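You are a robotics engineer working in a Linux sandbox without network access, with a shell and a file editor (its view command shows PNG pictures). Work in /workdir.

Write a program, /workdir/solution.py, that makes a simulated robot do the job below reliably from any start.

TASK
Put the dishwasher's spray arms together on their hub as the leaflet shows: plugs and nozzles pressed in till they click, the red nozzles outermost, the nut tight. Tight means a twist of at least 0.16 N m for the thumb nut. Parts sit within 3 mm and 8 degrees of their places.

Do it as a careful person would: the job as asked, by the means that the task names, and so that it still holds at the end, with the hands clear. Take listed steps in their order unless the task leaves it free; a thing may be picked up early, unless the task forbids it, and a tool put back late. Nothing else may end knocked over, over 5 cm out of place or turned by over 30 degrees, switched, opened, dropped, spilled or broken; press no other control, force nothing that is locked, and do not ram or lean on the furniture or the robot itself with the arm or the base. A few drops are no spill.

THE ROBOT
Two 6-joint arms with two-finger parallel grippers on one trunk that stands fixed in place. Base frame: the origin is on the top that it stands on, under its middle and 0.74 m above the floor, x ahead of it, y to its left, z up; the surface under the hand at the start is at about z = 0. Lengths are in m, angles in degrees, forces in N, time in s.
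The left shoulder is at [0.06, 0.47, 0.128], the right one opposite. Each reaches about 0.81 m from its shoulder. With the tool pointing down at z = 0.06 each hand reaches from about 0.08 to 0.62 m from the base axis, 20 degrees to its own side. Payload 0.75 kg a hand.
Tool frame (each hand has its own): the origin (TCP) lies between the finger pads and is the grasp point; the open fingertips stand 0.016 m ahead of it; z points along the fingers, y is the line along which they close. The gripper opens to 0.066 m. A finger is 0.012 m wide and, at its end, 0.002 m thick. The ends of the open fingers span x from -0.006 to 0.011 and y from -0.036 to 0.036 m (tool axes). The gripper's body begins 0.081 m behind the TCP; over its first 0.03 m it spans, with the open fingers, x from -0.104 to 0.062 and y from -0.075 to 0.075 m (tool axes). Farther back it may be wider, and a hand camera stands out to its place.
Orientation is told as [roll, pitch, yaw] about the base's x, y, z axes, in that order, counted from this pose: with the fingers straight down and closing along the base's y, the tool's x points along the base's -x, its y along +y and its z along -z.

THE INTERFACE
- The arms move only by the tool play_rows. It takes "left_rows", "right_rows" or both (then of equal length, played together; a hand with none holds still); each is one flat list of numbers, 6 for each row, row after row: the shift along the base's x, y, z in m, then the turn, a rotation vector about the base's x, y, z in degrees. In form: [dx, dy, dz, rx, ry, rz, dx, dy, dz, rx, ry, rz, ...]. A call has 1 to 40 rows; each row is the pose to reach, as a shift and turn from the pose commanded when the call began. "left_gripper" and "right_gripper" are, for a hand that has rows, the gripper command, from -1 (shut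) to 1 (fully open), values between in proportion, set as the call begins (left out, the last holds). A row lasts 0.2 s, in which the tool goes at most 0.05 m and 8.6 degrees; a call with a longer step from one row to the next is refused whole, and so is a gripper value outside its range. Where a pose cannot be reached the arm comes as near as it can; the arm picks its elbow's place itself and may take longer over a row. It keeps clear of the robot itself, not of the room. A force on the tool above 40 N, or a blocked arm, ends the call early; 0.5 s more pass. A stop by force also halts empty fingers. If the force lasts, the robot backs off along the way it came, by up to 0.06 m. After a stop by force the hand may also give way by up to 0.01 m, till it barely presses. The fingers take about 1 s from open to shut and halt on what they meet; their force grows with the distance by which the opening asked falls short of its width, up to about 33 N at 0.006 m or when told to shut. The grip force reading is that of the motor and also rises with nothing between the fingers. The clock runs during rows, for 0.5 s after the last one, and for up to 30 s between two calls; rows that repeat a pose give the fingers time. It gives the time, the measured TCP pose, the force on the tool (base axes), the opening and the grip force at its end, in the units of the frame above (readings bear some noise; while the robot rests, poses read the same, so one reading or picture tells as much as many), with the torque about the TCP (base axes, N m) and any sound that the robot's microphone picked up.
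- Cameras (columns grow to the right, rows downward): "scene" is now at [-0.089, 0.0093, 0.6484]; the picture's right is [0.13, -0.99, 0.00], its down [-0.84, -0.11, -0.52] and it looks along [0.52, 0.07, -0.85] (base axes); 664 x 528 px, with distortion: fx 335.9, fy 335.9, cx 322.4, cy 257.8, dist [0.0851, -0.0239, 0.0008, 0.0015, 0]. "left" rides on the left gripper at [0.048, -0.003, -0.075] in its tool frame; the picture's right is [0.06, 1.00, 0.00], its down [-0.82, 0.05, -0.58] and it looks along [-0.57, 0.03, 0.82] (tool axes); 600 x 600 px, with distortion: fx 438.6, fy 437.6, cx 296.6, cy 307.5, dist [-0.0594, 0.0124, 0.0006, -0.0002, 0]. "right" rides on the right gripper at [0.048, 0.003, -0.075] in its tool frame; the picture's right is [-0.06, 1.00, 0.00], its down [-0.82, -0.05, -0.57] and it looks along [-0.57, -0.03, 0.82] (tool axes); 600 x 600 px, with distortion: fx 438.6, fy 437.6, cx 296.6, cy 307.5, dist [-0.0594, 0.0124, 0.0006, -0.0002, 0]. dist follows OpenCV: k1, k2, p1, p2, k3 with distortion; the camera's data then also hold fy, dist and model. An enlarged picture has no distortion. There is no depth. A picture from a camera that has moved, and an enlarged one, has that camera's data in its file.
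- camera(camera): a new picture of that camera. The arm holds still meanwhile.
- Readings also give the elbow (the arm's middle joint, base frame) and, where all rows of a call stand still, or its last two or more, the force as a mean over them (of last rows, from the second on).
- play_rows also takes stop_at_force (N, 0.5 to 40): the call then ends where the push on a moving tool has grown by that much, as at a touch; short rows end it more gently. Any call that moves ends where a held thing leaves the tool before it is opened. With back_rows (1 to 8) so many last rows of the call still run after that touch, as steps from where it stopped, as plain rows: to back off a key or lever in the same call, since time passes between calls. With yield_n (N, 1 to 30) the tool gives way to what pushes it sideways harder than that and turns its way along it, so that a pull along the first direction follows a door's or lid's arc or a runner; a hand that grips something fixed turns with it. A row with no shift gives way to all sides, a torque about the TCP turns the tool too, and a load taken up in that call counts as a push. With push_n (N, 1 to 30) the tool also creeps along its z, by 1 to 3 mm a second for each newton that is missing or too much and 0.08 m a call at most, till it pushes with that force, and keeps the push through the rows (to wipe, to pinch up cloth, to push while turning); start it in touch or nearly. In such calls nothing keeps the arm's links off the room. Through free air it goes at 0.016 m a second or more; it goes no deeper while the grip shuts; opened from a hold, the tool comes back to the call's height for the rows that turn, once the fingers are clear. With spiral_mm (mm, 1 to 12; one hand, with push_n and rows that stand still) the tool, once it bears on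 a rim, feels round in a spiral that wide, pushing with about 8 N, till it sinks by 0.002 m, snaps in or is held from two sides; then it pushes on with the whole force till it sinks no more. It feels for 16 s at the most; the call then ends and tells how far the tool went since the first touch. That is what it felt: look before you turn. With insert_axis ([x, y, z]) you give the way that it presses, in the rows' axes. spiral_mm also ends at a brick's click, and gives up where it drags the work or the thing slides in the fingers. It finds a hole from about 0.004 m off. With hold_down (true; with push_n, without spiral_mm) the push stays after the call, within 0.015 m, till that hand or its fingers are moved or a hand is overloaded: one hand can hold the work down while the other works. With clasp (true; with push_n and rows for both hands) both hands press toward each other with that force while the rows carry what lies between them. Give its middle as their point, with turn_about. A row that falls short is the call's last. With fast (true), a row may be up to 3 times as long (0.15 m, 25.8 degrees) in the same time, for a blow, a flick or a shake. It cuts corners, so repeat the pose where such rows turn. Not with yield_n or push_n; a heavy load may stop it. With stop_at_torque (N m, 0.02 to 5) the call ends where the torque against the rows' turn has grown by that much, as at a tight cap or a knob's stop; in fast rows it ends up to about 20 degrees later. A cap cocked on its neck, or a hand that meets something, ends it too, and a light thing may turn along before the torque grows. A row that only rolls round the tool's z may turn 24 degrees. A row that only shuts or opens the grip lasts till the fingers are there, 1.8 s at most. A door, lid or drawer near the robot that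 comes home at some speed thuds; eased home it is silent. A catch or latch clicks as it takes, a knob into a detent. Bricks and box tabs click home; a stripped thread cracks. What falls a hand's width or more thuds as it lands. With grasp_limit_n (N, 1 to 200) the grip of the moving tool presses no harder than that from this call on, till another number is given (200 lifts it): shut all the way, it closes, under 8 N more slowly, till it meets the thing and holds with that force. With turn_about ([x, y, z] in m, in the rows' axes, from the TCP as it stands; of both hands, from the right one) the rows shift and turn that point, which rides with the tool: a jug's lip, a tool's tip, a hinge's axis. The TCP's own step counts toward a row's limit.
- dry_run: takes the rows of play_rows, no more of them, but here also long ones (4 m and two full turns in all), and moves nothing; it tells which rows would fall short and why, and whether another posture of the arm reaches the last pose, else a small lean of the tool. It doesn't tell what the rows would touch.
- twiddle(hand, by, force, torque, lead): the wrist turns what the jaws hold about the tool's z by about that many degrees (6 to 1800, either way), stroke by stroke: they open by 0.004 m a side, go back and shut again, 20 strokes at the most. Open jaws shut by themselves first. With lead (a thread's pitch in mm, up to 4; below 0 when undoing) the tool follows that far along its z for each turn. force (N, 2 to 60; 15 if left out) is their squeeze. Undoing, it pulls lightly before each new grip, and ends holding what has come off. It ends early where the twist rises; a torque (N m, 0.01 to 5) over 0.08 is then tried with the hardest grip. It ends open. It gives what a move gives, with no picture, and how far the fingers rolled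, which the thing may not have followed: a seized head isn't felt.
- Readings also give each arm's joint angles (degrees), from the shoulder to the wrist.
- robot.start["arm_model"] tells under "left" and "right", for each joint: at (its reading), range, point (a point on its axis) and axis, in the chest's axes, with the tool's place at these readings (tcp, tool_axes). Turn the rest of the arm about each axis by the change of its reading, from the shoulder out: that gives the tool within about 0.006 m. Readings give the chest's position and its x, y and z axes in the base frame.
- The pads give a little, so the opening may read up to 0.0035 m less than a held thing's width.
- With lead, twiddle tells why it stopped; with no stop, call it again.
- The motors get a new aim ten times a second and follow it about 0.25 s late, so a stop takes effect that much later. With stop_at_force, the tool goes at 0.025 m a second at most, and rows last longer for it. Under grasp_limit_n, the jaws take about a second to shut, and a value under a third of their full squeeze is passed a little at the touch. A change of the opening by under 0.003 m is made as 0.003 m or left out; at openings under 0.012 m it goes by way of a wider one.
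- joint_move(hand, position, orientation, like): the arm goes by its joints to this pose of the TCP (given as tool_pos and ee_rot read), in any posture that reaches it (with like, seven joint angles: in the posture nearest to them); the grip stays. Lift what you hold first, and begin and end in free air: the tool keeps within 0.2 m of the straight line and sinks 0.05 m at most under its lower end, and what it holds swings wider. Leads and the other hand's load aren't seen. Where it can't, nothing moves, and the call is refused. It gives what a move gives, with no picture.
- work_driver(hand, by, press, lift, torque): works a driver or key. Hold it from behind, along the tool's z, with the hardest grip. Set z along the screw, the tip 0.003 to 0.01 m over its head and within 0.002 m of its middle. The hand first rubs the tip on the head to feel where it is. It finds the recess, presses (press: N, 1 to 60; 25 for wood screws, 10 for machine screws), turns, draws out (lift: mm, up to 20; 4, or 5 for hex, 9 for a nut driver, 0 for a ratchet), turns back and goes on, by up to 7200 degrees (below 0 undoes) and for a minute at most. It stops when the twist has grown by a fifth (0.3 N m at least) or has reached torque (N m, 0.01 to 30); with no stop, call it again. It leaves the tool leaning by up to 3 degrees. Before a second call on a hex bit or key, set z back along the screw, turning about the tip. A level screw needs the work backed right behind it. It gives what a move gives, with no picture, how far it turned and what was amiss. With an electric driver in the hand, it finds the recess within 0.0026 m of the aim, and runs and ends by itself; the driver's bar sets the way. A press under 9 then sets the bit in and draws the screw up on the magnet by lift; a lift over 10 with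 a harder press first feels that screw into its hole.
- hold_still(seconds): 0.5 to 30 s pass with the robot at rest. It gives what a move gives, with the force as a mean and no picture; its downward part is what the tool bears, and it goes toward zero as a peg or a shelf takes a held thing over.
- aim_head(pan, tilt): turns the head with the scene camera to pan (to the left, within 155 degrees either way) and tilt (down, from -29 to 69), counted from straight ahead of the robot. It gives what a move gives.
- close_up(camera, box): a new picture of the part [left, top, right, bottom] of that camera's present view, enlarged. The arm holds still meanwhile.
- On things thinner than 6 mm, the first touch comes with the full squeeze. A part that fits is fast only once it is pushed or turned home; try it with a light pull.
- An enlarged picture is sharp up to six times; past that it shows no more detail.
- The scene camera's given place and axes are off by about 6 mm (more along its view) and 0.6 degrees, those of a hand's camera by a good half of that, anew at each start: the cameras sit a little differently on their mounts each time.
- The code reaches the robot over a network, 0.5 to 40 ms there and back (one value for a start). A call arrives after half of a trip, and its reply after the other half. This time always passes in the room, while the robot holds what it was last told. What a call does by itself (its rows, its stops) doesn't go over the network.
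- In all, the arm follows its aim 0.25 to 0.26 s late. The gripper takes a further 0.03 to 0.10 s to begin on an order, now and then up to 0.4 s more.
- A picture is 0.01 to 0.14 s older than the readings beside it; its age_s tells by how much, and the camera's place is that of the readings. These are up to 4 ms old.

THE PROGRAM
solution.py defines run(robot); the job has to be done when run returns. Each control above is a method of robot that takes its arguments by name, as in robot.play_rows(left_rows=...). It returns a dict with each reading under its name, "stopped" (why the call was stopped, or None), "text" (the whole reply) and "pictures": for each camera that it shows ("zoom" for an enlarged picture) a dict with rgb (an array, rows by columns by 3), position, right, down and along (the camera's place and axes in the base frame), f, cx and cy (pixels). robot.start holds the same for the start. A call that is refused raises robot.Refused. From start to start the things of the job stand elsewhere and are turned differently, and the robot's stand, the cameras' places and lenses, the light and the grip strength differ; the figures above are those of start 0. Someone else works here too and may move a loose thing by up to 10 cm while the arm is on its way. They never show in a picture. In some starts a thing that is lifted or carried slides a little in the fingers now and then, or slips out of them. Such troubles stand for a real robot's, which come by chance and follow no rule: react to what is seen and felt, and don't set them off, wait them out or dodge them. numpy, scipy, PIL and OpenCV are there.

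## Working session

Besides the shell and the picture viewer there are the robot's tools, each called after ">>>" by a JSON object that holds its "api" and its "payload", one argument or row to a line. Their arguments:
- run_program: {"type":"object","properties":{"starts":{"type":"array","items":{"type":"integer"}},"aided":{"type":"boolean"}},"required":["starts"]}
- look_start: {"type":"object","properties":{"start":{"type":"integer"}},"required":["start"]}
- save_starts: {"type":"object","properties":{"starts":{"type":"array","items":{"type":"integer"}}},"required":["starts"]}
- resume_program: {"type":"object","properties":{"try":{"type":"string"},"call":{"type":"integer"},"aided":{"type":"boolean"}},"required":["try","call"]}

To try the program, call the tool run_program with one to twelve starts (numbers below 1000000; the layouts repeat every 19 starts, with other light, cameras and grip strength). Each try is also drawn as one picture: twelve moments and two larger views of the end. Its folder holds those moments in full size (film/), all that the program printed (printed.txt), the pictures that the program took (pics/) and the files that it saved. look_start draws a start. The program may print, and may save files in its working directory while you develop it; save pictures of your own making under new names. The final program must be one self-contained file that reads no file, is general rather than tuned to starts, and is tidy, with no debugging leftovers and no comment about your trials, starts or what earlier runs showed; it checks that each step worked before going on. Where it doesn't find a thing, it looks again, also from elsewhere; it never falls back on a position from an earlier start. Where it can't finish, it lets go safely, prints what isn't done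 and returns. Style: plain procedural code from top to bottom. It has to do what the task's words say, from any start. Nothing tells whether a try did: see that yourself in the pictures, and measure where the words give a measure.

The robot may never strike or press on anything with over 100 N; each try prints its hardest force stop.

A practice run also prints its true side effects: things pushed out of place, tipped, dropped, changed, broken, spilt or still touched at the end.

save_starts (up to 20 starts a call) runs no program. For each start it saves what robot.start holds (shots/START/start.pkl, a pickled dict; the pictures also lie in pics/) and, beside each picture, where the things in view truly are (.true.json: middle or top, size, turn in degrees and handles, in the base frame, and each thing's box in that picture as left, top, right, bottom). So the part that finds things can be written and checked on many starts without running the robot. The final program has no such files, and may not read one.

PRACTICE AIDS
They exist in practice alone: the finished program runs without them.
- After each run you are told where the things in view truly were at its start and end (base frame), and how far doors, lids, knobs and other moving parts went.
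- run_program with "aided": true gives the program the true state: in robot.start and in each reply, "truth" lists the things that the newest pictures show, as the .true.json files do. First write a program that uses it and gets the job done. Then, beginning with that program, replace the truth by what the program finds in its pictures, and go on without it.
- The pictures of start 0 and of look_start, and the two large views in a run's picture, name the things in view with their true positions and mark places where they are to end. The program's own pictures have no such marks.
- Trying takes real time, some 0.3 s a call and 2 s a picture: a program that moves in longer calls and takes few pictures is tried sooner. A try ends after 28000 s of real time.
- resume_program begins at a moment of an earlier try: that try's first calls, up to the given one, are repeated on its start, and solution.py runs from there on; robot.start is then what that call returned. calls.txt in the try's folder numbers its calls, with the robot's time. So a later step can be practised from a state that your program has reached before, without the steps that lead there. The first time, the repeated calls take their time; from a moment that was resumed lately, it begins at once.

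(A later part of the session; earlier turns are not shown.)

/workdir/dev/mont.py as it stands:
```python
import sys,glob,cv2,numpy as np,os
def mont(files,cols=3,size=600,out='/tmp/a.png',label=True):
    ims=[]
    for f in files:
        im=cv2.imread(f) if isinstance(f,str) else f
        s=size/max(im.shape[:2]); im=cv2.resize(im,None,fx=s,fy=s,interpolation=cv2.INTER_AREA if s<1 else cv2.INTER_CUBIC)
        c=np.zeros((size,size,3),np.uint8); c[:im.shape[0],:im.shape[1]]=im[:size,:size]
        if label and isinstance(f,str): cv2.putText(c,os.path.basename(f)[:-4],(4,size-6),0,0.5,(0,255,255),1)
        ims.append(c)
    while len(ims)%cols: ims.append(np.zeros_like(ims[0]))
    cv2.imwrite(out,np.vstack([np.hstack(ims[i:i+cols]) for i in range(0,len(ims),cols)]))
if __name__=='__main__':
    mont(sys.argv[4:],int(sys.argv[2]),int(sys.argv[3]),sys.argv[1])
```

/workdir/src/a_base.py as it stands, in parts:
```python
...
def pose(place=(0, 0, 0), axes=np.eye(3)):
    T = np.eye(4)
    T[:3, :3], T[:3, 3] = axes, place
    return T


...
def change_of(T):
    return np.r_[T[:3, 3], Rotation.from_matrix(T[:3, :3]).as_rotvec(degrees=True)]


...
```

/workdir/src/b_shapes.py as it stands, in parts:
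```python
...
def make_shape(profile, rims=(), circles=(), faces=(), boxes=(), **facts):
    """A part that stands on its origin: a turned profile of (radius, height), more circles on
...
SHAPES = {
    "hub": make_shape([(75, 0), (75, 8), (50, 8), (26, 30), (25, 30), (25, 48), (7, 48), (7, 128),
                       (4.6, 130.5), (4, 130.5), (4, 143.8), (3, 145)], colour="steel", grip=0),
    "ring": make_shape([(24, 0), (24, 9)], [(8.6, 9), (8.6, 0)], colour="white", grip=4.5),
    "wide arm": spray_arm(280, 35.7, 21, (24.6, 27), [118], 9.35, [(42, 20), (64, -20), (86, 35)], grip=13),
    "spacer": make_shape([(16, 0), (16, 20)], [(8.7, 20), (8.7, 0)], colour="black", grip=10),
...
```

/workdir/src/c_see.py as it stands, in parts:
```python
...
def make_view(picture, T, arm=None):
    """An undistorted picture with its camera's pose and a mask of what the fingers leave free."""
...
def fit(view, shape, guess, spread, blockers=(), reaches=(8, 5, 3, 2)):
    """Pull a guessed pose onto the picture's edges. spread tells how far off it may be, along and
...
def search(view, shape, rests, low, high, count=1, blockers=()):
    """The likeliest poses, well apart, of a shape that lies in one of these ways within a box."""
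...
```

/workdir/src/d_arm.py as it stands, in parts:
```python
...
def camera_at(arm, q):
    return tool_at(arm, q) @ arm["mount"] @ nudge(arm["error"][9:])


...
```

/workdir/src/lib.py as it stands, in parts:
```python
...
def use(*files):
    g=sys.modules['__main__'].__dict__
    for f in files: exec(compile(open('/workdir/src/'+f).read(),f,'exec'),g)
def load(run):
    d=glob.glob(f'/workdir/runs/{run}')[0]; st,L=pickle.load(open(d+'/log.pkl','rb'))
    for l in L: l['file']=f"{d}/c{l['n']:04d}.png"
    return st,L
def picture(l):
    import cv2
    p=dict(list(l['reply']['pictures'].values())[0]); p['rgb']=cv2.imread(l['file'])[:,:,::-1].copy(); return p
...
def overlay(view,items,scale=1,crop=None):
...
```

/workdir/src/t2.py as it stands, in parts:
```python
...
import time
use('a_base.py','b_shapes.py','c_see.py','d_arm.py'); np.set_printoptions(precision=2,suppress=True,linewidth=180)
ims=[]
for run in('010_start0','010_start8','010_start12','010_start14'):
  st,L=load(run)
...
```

View /tmp/a.png

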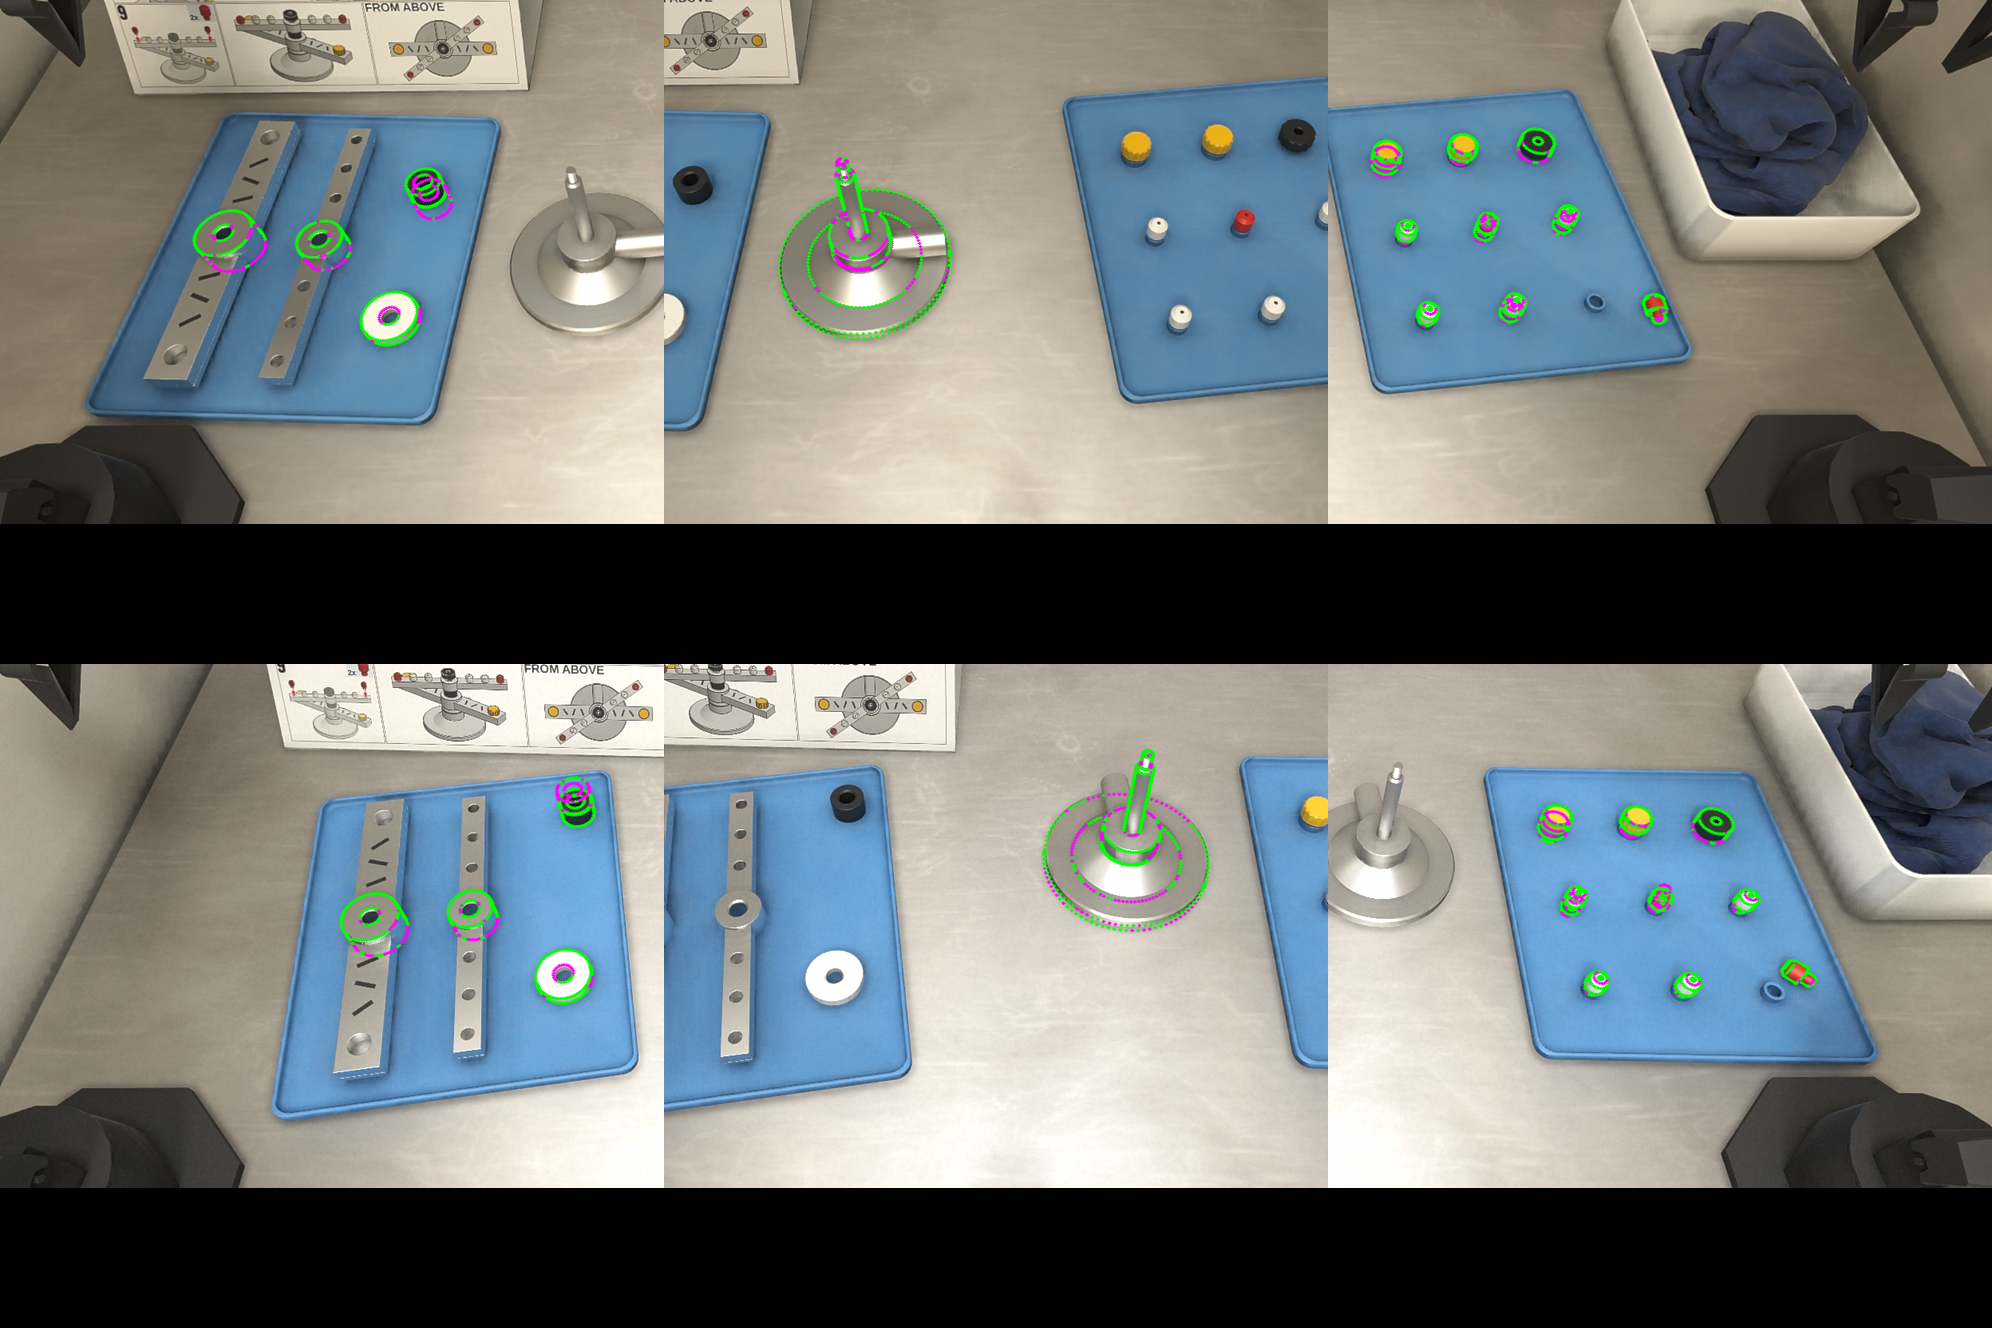

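```bash
cd /workdir/src; cat > t3.py <<'E'
from lib import *
import time
use('a_base.py','b_shapes.py','c_see.py','d_arm.py'); np.set_printoptions(precision=2,suppress=True,linewidth=180)
V=[]
for run in('010_start0','010_start8','010_start12'):
  st,L=load(run); hub=[np.array(t['centre'])*1000 for t in L[3]['reply']['truth'] if 'hub' in t['name']][0]
  for l in L:
    if l['state'] and l['tag']=='hub':
        a=pickle.loads(l['state'])[0][l['kw']['camera']]; v=make_view(picture(l),camera_at(a,a['q']),a); t0=time.time(); sh=SHAPES['hub']
        hits=[search(v,sh,[pose((0,0,z))],hub[:2]-45,hub[:2]+45)[0] for z in(-24,-16,-8,0,8,16,24)]; s,T=max(hits,key=lambda h:h[0]); t1=time.time()
        f=fit(v,sh,T,[10,10,10,4,4,1],reaches=(16,12,8,5,3,2)); print(run,l['n'],round(s,2),T[:3,3]-hub*[1,1,0],round(f['share'],2),change_of(f['T'])-[*hub[:2],0,0,0,0],round(t1-t0,2),round(time.time()-t1,2))
        V.append((v,f['T']))
pickle.dump([({k:x for k,x in v.items() if k!='maps'}|{'maps':{}},T) for v,T in V],open('/tmp/hubviews.pkl','wb'))
mont([overlay(v,[(sh,T)],3,1.1) for v,T in V[:36:4]][:6],3,660)
E
python3 t3.py
```

```text
010_start0 9 0.32 [-3.  3.  0.] 0.59 [-1.94  3.77  0.22 -1.43 -2.62  0.  ] 0.11 0.02
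010_start0 12 0.19 [ 6. -3.  0.] 0.71 [ 1.21  1.8   9.91  1.59 -3.28  0.  ] 0.11 0.02
010_start0 14 0.37 [9. 3. 0.] 0.91 [ 8.47  3.58  8.98  1.16 -1.47  0.  ] 0.11 0.02
010_start0 16 0.18 [-6.  6.  0.] 0.64 [-5.81  8.85  2.78  0.75 -1.85  0.  ] 0.09 0.02
010_start0 18 0.29 [-9.  9.  0.] 0.63 [-10.05   8.23  -0.85  -0.54  -0.12   0.  ] 0.11 0.02
010_start0 20 0.36 [ 3. 12.  8.] 0.92 [ 3.86 14.69 10.83  2.39 -0.93  0.  ] 0.11 0.02
010_start0 30 0.25 [  9. -15.   0.] 0.75 [  9.17 -16.57   2.39  -0.29  -1.14   0.  ] 0.12 0.02
010_start0 33 0.2 [ 3. -9. -8.] 0.71 [  2.02 -11.96  -3.86  -0.7    1.08   0.  ] 0.11 0.02
010_start0 35 0.35 [ 6. -9.  0.] 0.66 [ 7.12 -8.85 -2.7  -1.36  0.05 -0.  ] 0.12 0.02
010_start0 37 0.17 [  6. -12.  -8.] 0.63 [  4.89 -14.72  -3.18  -0.51  -0.27  -0.  ] 0.1 0.02
010_start0 39 0.22 [ 15. -12.   0.] 0.57 [ 12.39 -14.32   1.72  -2.1    1.33  -0.  ] 0.11 0.02
010_start0 41 0.33 [  0. -18.   0.] 0.89 [  0.74 -18.06  -0.59  -1.83  -0.21   0.  ] 0.11 0.02
010_start8 9 0.22 [ 3. -9.  0.] 0.57 [  0.36 -12.63   2.77  -4.69   0.84   0.  ] 0.11 0.02
010_start8 12 0.2 [-6.  3.  0.] 0.68 [-7.   -1.71  1.07 -2.96  0.87  0.  ] 0.12 0.02
010_start8 14 0.29 [-6.  0.  8.] 0.78 [-6.84 -2.07  6.2  -3.43  1.13  0.  ] 0.12 0.02
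010_start8 16 0.18 [ 3. -3.  8.] 0.52 [-1.14 -7.83  8.11 -3.23  2.83 -0.02] 0.1 0.02
010_start8 18 0.21 [  3. -15.  16.] 0.62 [  1.78 -17.84  16.37  -4.25   2.56   0.  ] 0.11 0.02
010_start8 20 0.28 [-12.  -9.   0.] 0.75 [-13.5  -11.29   3.8   -3.79   1.63   0.01] 0.12 0.02
010_start8 30 0.3 [-3.  9.  0.] 0.67 [-5.05  9.8   6.04  1.89 -0.97 -0.  ] 0.12 0.02
010_start8 33 0.22 [-3. 15.  0.] 0.66 [-0.4   9.62  8.51  2.85 -1.67 -0.  ] 0.11 0.02
010_start8 35 0.41 [-9.  0.  8.] 0.87 [-10.65   1.83   2.1    0.14   1.07  -0.  ] 0.12 0.02
010_start8 37 0.22 [-3.  3.  8.] 0.6 [-0.19  3.89  7.07  0.54 -2.11  0.  ] 0.1 0.02
010_start8 39 0.24 [0. 6. 0.] 0.66 [ 1.28  2.81 -0.79 -1.23 -0.29 -0.  ] 0.11 0.02
010_start8 41 0.4 [0. 3. 0.] 0.89 [ 1.38  4.24  5.32  1.55 -0.92 -0.  ] 0.12 0.02
010_start12 9 0.25 [ 0. -6.  0.] 0.71 [ 0.66 -6.12 -1.06 -1.38 -2.08 -0.  ] 0.12 0.02
010_start12 12 0.21 [ 6. -6.  0.] 0.61 [12.6  -6.73 -2.79  0.31 -2.55  0.  ] 0.12 0.02
010_start12 14 0.32 [ 9. -3. -8.] 0.86 [ 9.62 -1.6  -0.67  0.33 -1.96  0.  ] 0.11 0.02
010_start12 16 0.15 [  6. -12.  -8.] 0.55 [ 1.5  -5.98 -0.3  -0.98 -2.42 -0.  ] 0.09 0.02
010_start12 18 0.23 [-6.  3.  0.] 0.62 [-5.46 -5.4  -5.04 -1.63 -1.14  0.  ] 0.11 0.02
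010_start12 20 0.32 [0. 3. 0.] 0.88 [ 0.11  3.41 -1.49  0.72 -0.74  0.  ] 0.12 0.02
010_start12 30 0.29 [-6.  3.  0.] 0.66 [-7.24  1.89  9.29  2.22 -0.8  -0.  ] 0.12 0.02
010_start12 33 0.25 [-3. -3.  0.] 0.74 [-4.02 -5.34  4.43  1.76  1.03 -0.  ] 0.1 0.02
010_start12 35 0.38 [ 0. -3.  8.] 0.87 [-0.34 -4.3   9.65  1.29  0.19  0.  ] 0.12 0.02
010_start12 37 0.21 [-6.  0.  0.] 0.55 [-9.98 -0.96  5.6   2.13 -0.15 -0.  ] 0.09 0.02
010_start12 39 0.24 [-12.   3.   8.] 0.63 [-3.82  5.49  3.14  0.48 -0.74  0.  ] 0.12 0.02
010_start12 41 0.35 [3. 6. 8.] 0.89 [ 3.09  5.87 12.73  0.97 -0.2   0.  ] 0.13 0.02
```

View /tmp/a.png

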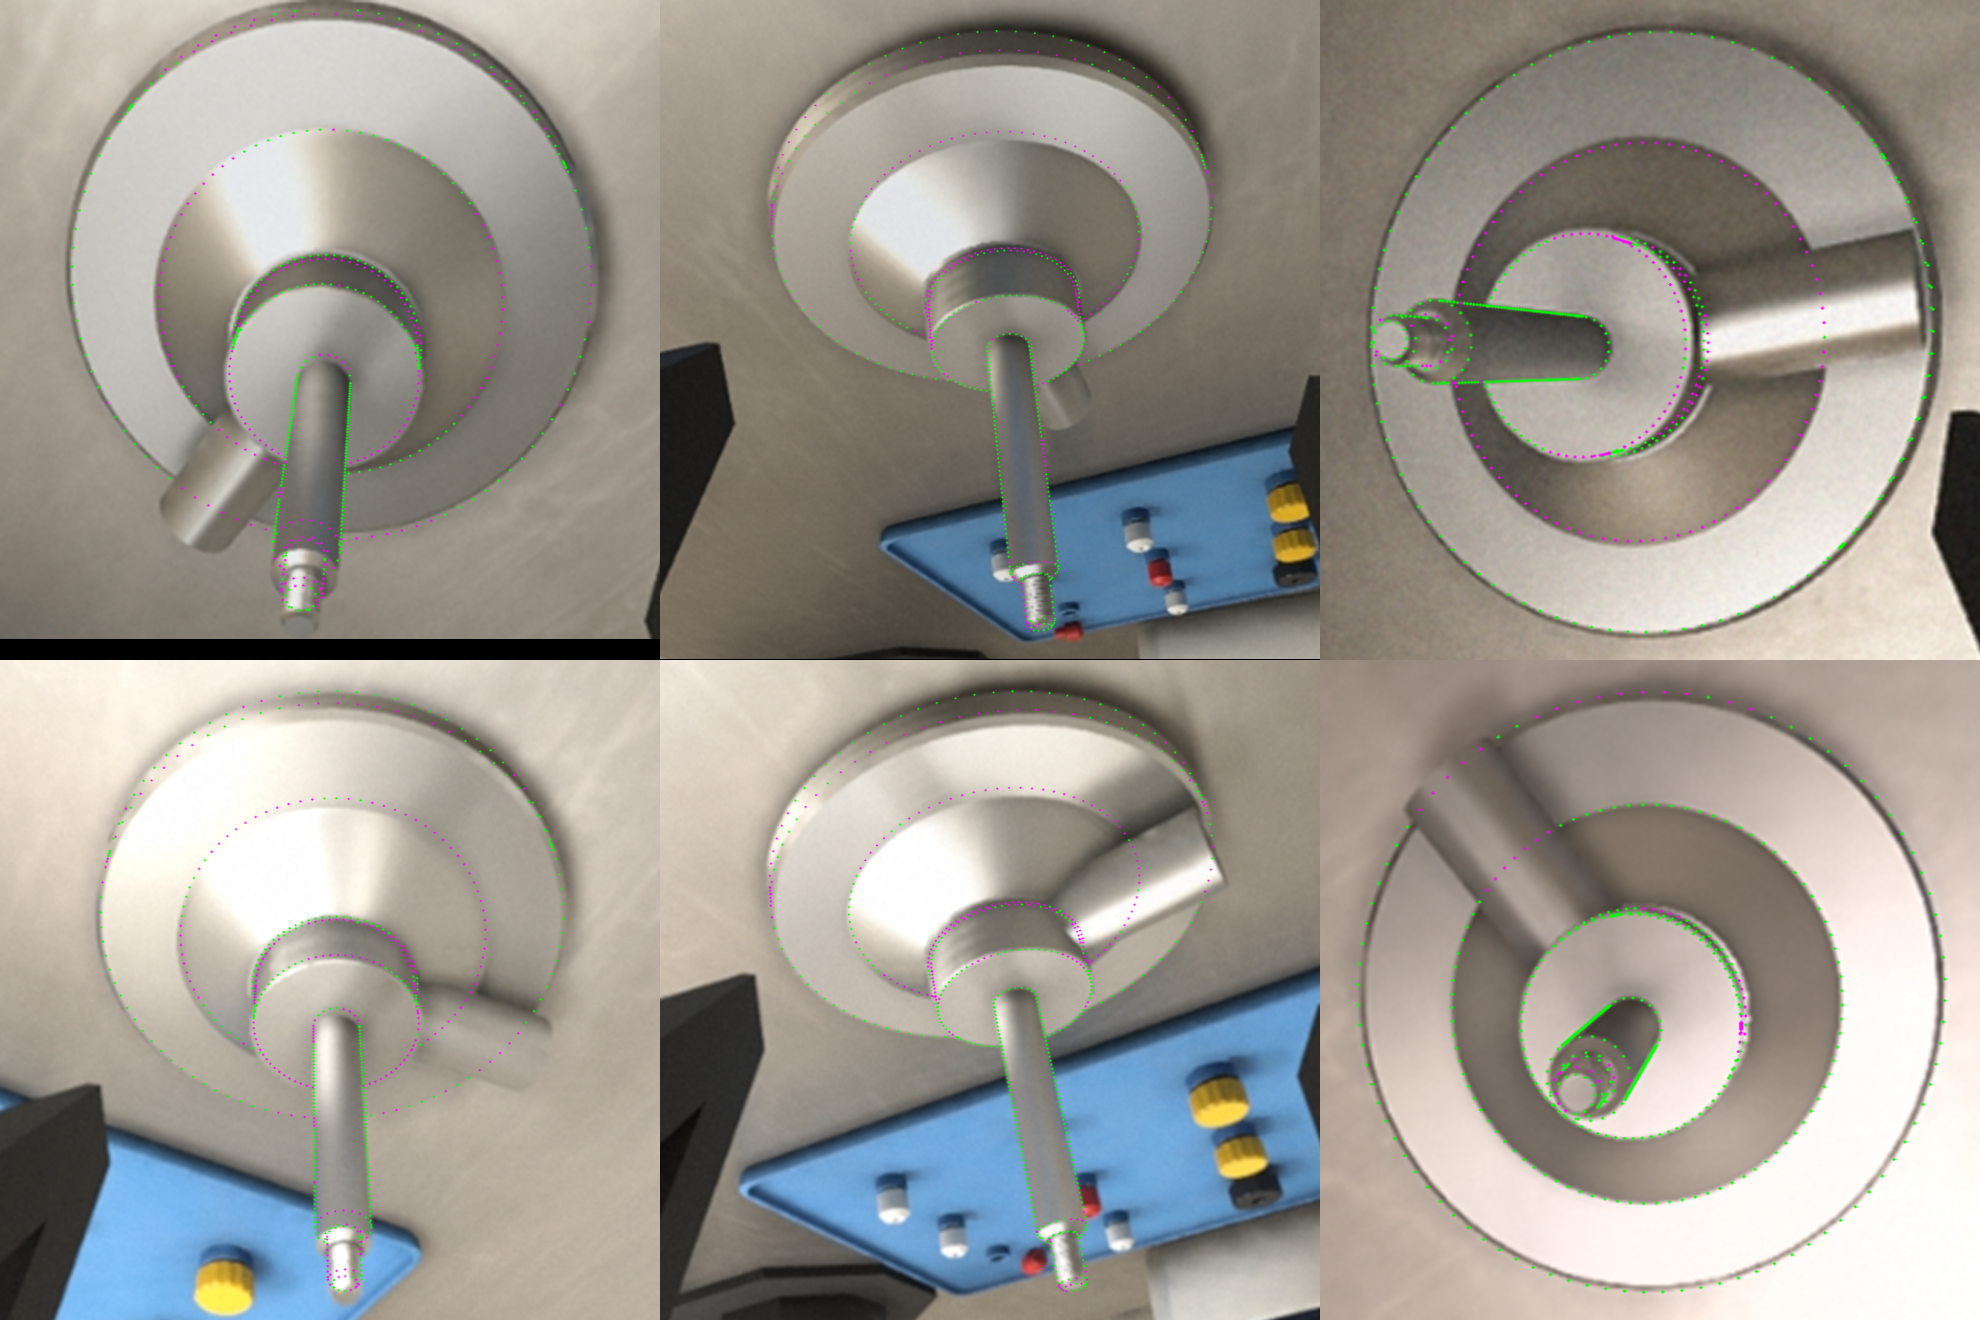

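```bash
cd /workdir/src; cat >> lib.py <<'E'
def fit_dims(build,d,sig,V,spread,rounds=(6,4,3,2,2,2),minshare=0.45,blockers=lambda T:()):
    import numpy as np
    from scipy.spatial import cKDTree
    g=sys.modules['__main__'].__dict__; d=np.array(d,float)+1e-3; d0=d.copy(); n=len(d); V=[[v,T] for v,T in V]
    for reach in rounds:
        sh=build(d); shs=[build(d+1e-3*e) for e in np.eye(n)]; H=np.diag(1/np.square(sig)); b=H@(d0-d); shares=[]
        for it in V:
            v=it[0]; f=g['fit'](v,sh,it[1],spread,blockers(it[1]),reaches=(reach+2,reach,2)); T=it[1]=f['T']; shares.append(f['share'])
            if f['share']<minshare: continue
            P,U,N=g['outline'](v,sh,T,blockers(T)); ok=g['sample'](v['free'],U)>0; P,U,N=P[ok],U[ok],N[ok]; J=[]
            for s in shs:
                P2,U2,_=g['outline'](v,s,T); dist,j=cKDTree(P2).query(P); J.append(((U2[j]-U)*N).sum(1)/1e-3*(dist<0.01))
            for e in np.eye(6): J.append(((g['project'](v,g['apply'](T@g['nudge'](e*1e-3),P))-U)*N).sum(1)/1e-3)
            J=np.array(J).T; o,s=g['edges_across'](v,U,N,reach); w=max(reach/2.5,.7); votes=s*np.exp(-.5*(o/w)**2); k=votes.argmax(1); r=np.arange(len(k))
            W=J.T*votes[r,k]; A=W@J; A[n:,n:]+=np.diag(1/np.square(spread)); c=W@o[r,k]; K=A[:n,n:]@np.linalg.inv(A[n:,n:])
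            H=H+A[:n,:n]-K@A[n:,:n]; b=b+c[:n]-K@c[n:]
        d=d+np.linalg.solve(H,b)*1.3; print(d,'share',np.mean(shares).round(2))
    print('sd',np.sqrt(np.diag(np.linalg.inv(H))))
    return d,V
E
cat > t4.py <<'E'
from lib import *
use('a_base.py','b_shapes.py','c_see.py','d_arm.py'); np.set_printoptions(precision=2,suppress=True,linewidth=180)
V=pickle.load(open('/tmp/hubviews.pkl','rb'))
def build(d):
    z1,r2,z2,r3,z3,r4,z4,r5,z5,r6,z6,r7,z7,r8,r9,z0=d
    return make_shape([(75,z0),(75,z1),(r2,z2),(r3,z3),(r4,z4),(r5,z4),(r5,z5),(r6,z5),(r6,z6),(r7,z7),(r8,z7),(r8,143.8),(r9,145)],colour='steel',grip=0)
d,V=fit_dims(build,[8,72.5,12,50,12,27,32,25,50,7,128,4.6,130.5,4,3,0],[2]*16,V,[10,10,10,3,3,1],rounds=(6,6,5,4,4,3,3,3,2,2,2,2))
pickle.dump(V,open('/tmp/hubviews2.pkl','wb'))
mont([overlay(v,[(build(d),T)],3,1.1) for v,T in V[:36:4]][:6],3,660)
E
python3 t4.py
```

```text
[  8.87  73.04  12.01  49.88  11.59  26.51  30.25  25.5   48.94   6.87 128.9    4.61 130.44   3.69   2.99   0.43] share 0.73
[  9.92  73.2   12.9   50.04  12.12  25.98  29.01  25.65  49.22   6.91 128.99   4.58 130.55   3.49   3.04   1.55] share 0.79
[ 10.39  73.24  13.39  49.99  11.96  25.8   29.01  25.72  49.3    6.93 129.08   4.61 130.7    3.41   3.08   2.  ] share 0.81
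[ 10.67  73.21  13.68  50.    12.01  25.75  29.14  25.72  49.36   6.95 129.09   4.71 130.78   3.39   3.06   2.32] share 0.82
[ 10.77  73.21  13.79  50.    12.    25.75  29.18  25.73  49.37   6.95 129.09   4.86 130.92   3.39   3.05   2.42] share 0.82
[ 10.95  73.17  13.87  50.    12.    25.75  29.27  25.73  49.38   6.96 129.05   4.97 131.05   3.42   3.     2.59] share 0.82
[ 11.05  73.14  13.88  50.    12.    25.74  29.28  25.73  49.38   6.95 129.02   5.02 131.16   3.44   2.97   2.67] share 0.82
[ 11.23  73.09  13.89  50.    12.    25.74  29.26  25.71  49.36   6.95 129.03   5.04 131.23   3.45   2.98   2.76] share 0.82
[ 11.54  72.98  13.88  50.    12.    25.72  29.31  25.7   49.36   6.95 129.     5.06 131.24   3.51   2.93   2.98] share 0.82
[ 11.84  72.88  13.82  50.    12.    25.69  29.33  25.67  49.38   6.94 128.99   5.07 131.23   3.56   2.9    3.2 ] share 0.83
[ 12.24  72.8   13.86  50.    12.    25.67  29.38  25.65  49.44   6.94 129.01   5.07 131.24   3.62   2.9    3.47] share 0.83
[ 12.41  72.77  13.88  50.    12.    25.78  29.43  25.65  49.49   6.94 129.03   5.07 131.24   3.67   2.9    3.62] share 0.83
sd [0.11 0.02 0.11 2.   2.   0.35 0.08 0.01 0.07 0.01 0.07 0.04 0.07 0.03 0.04 0.15]
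```

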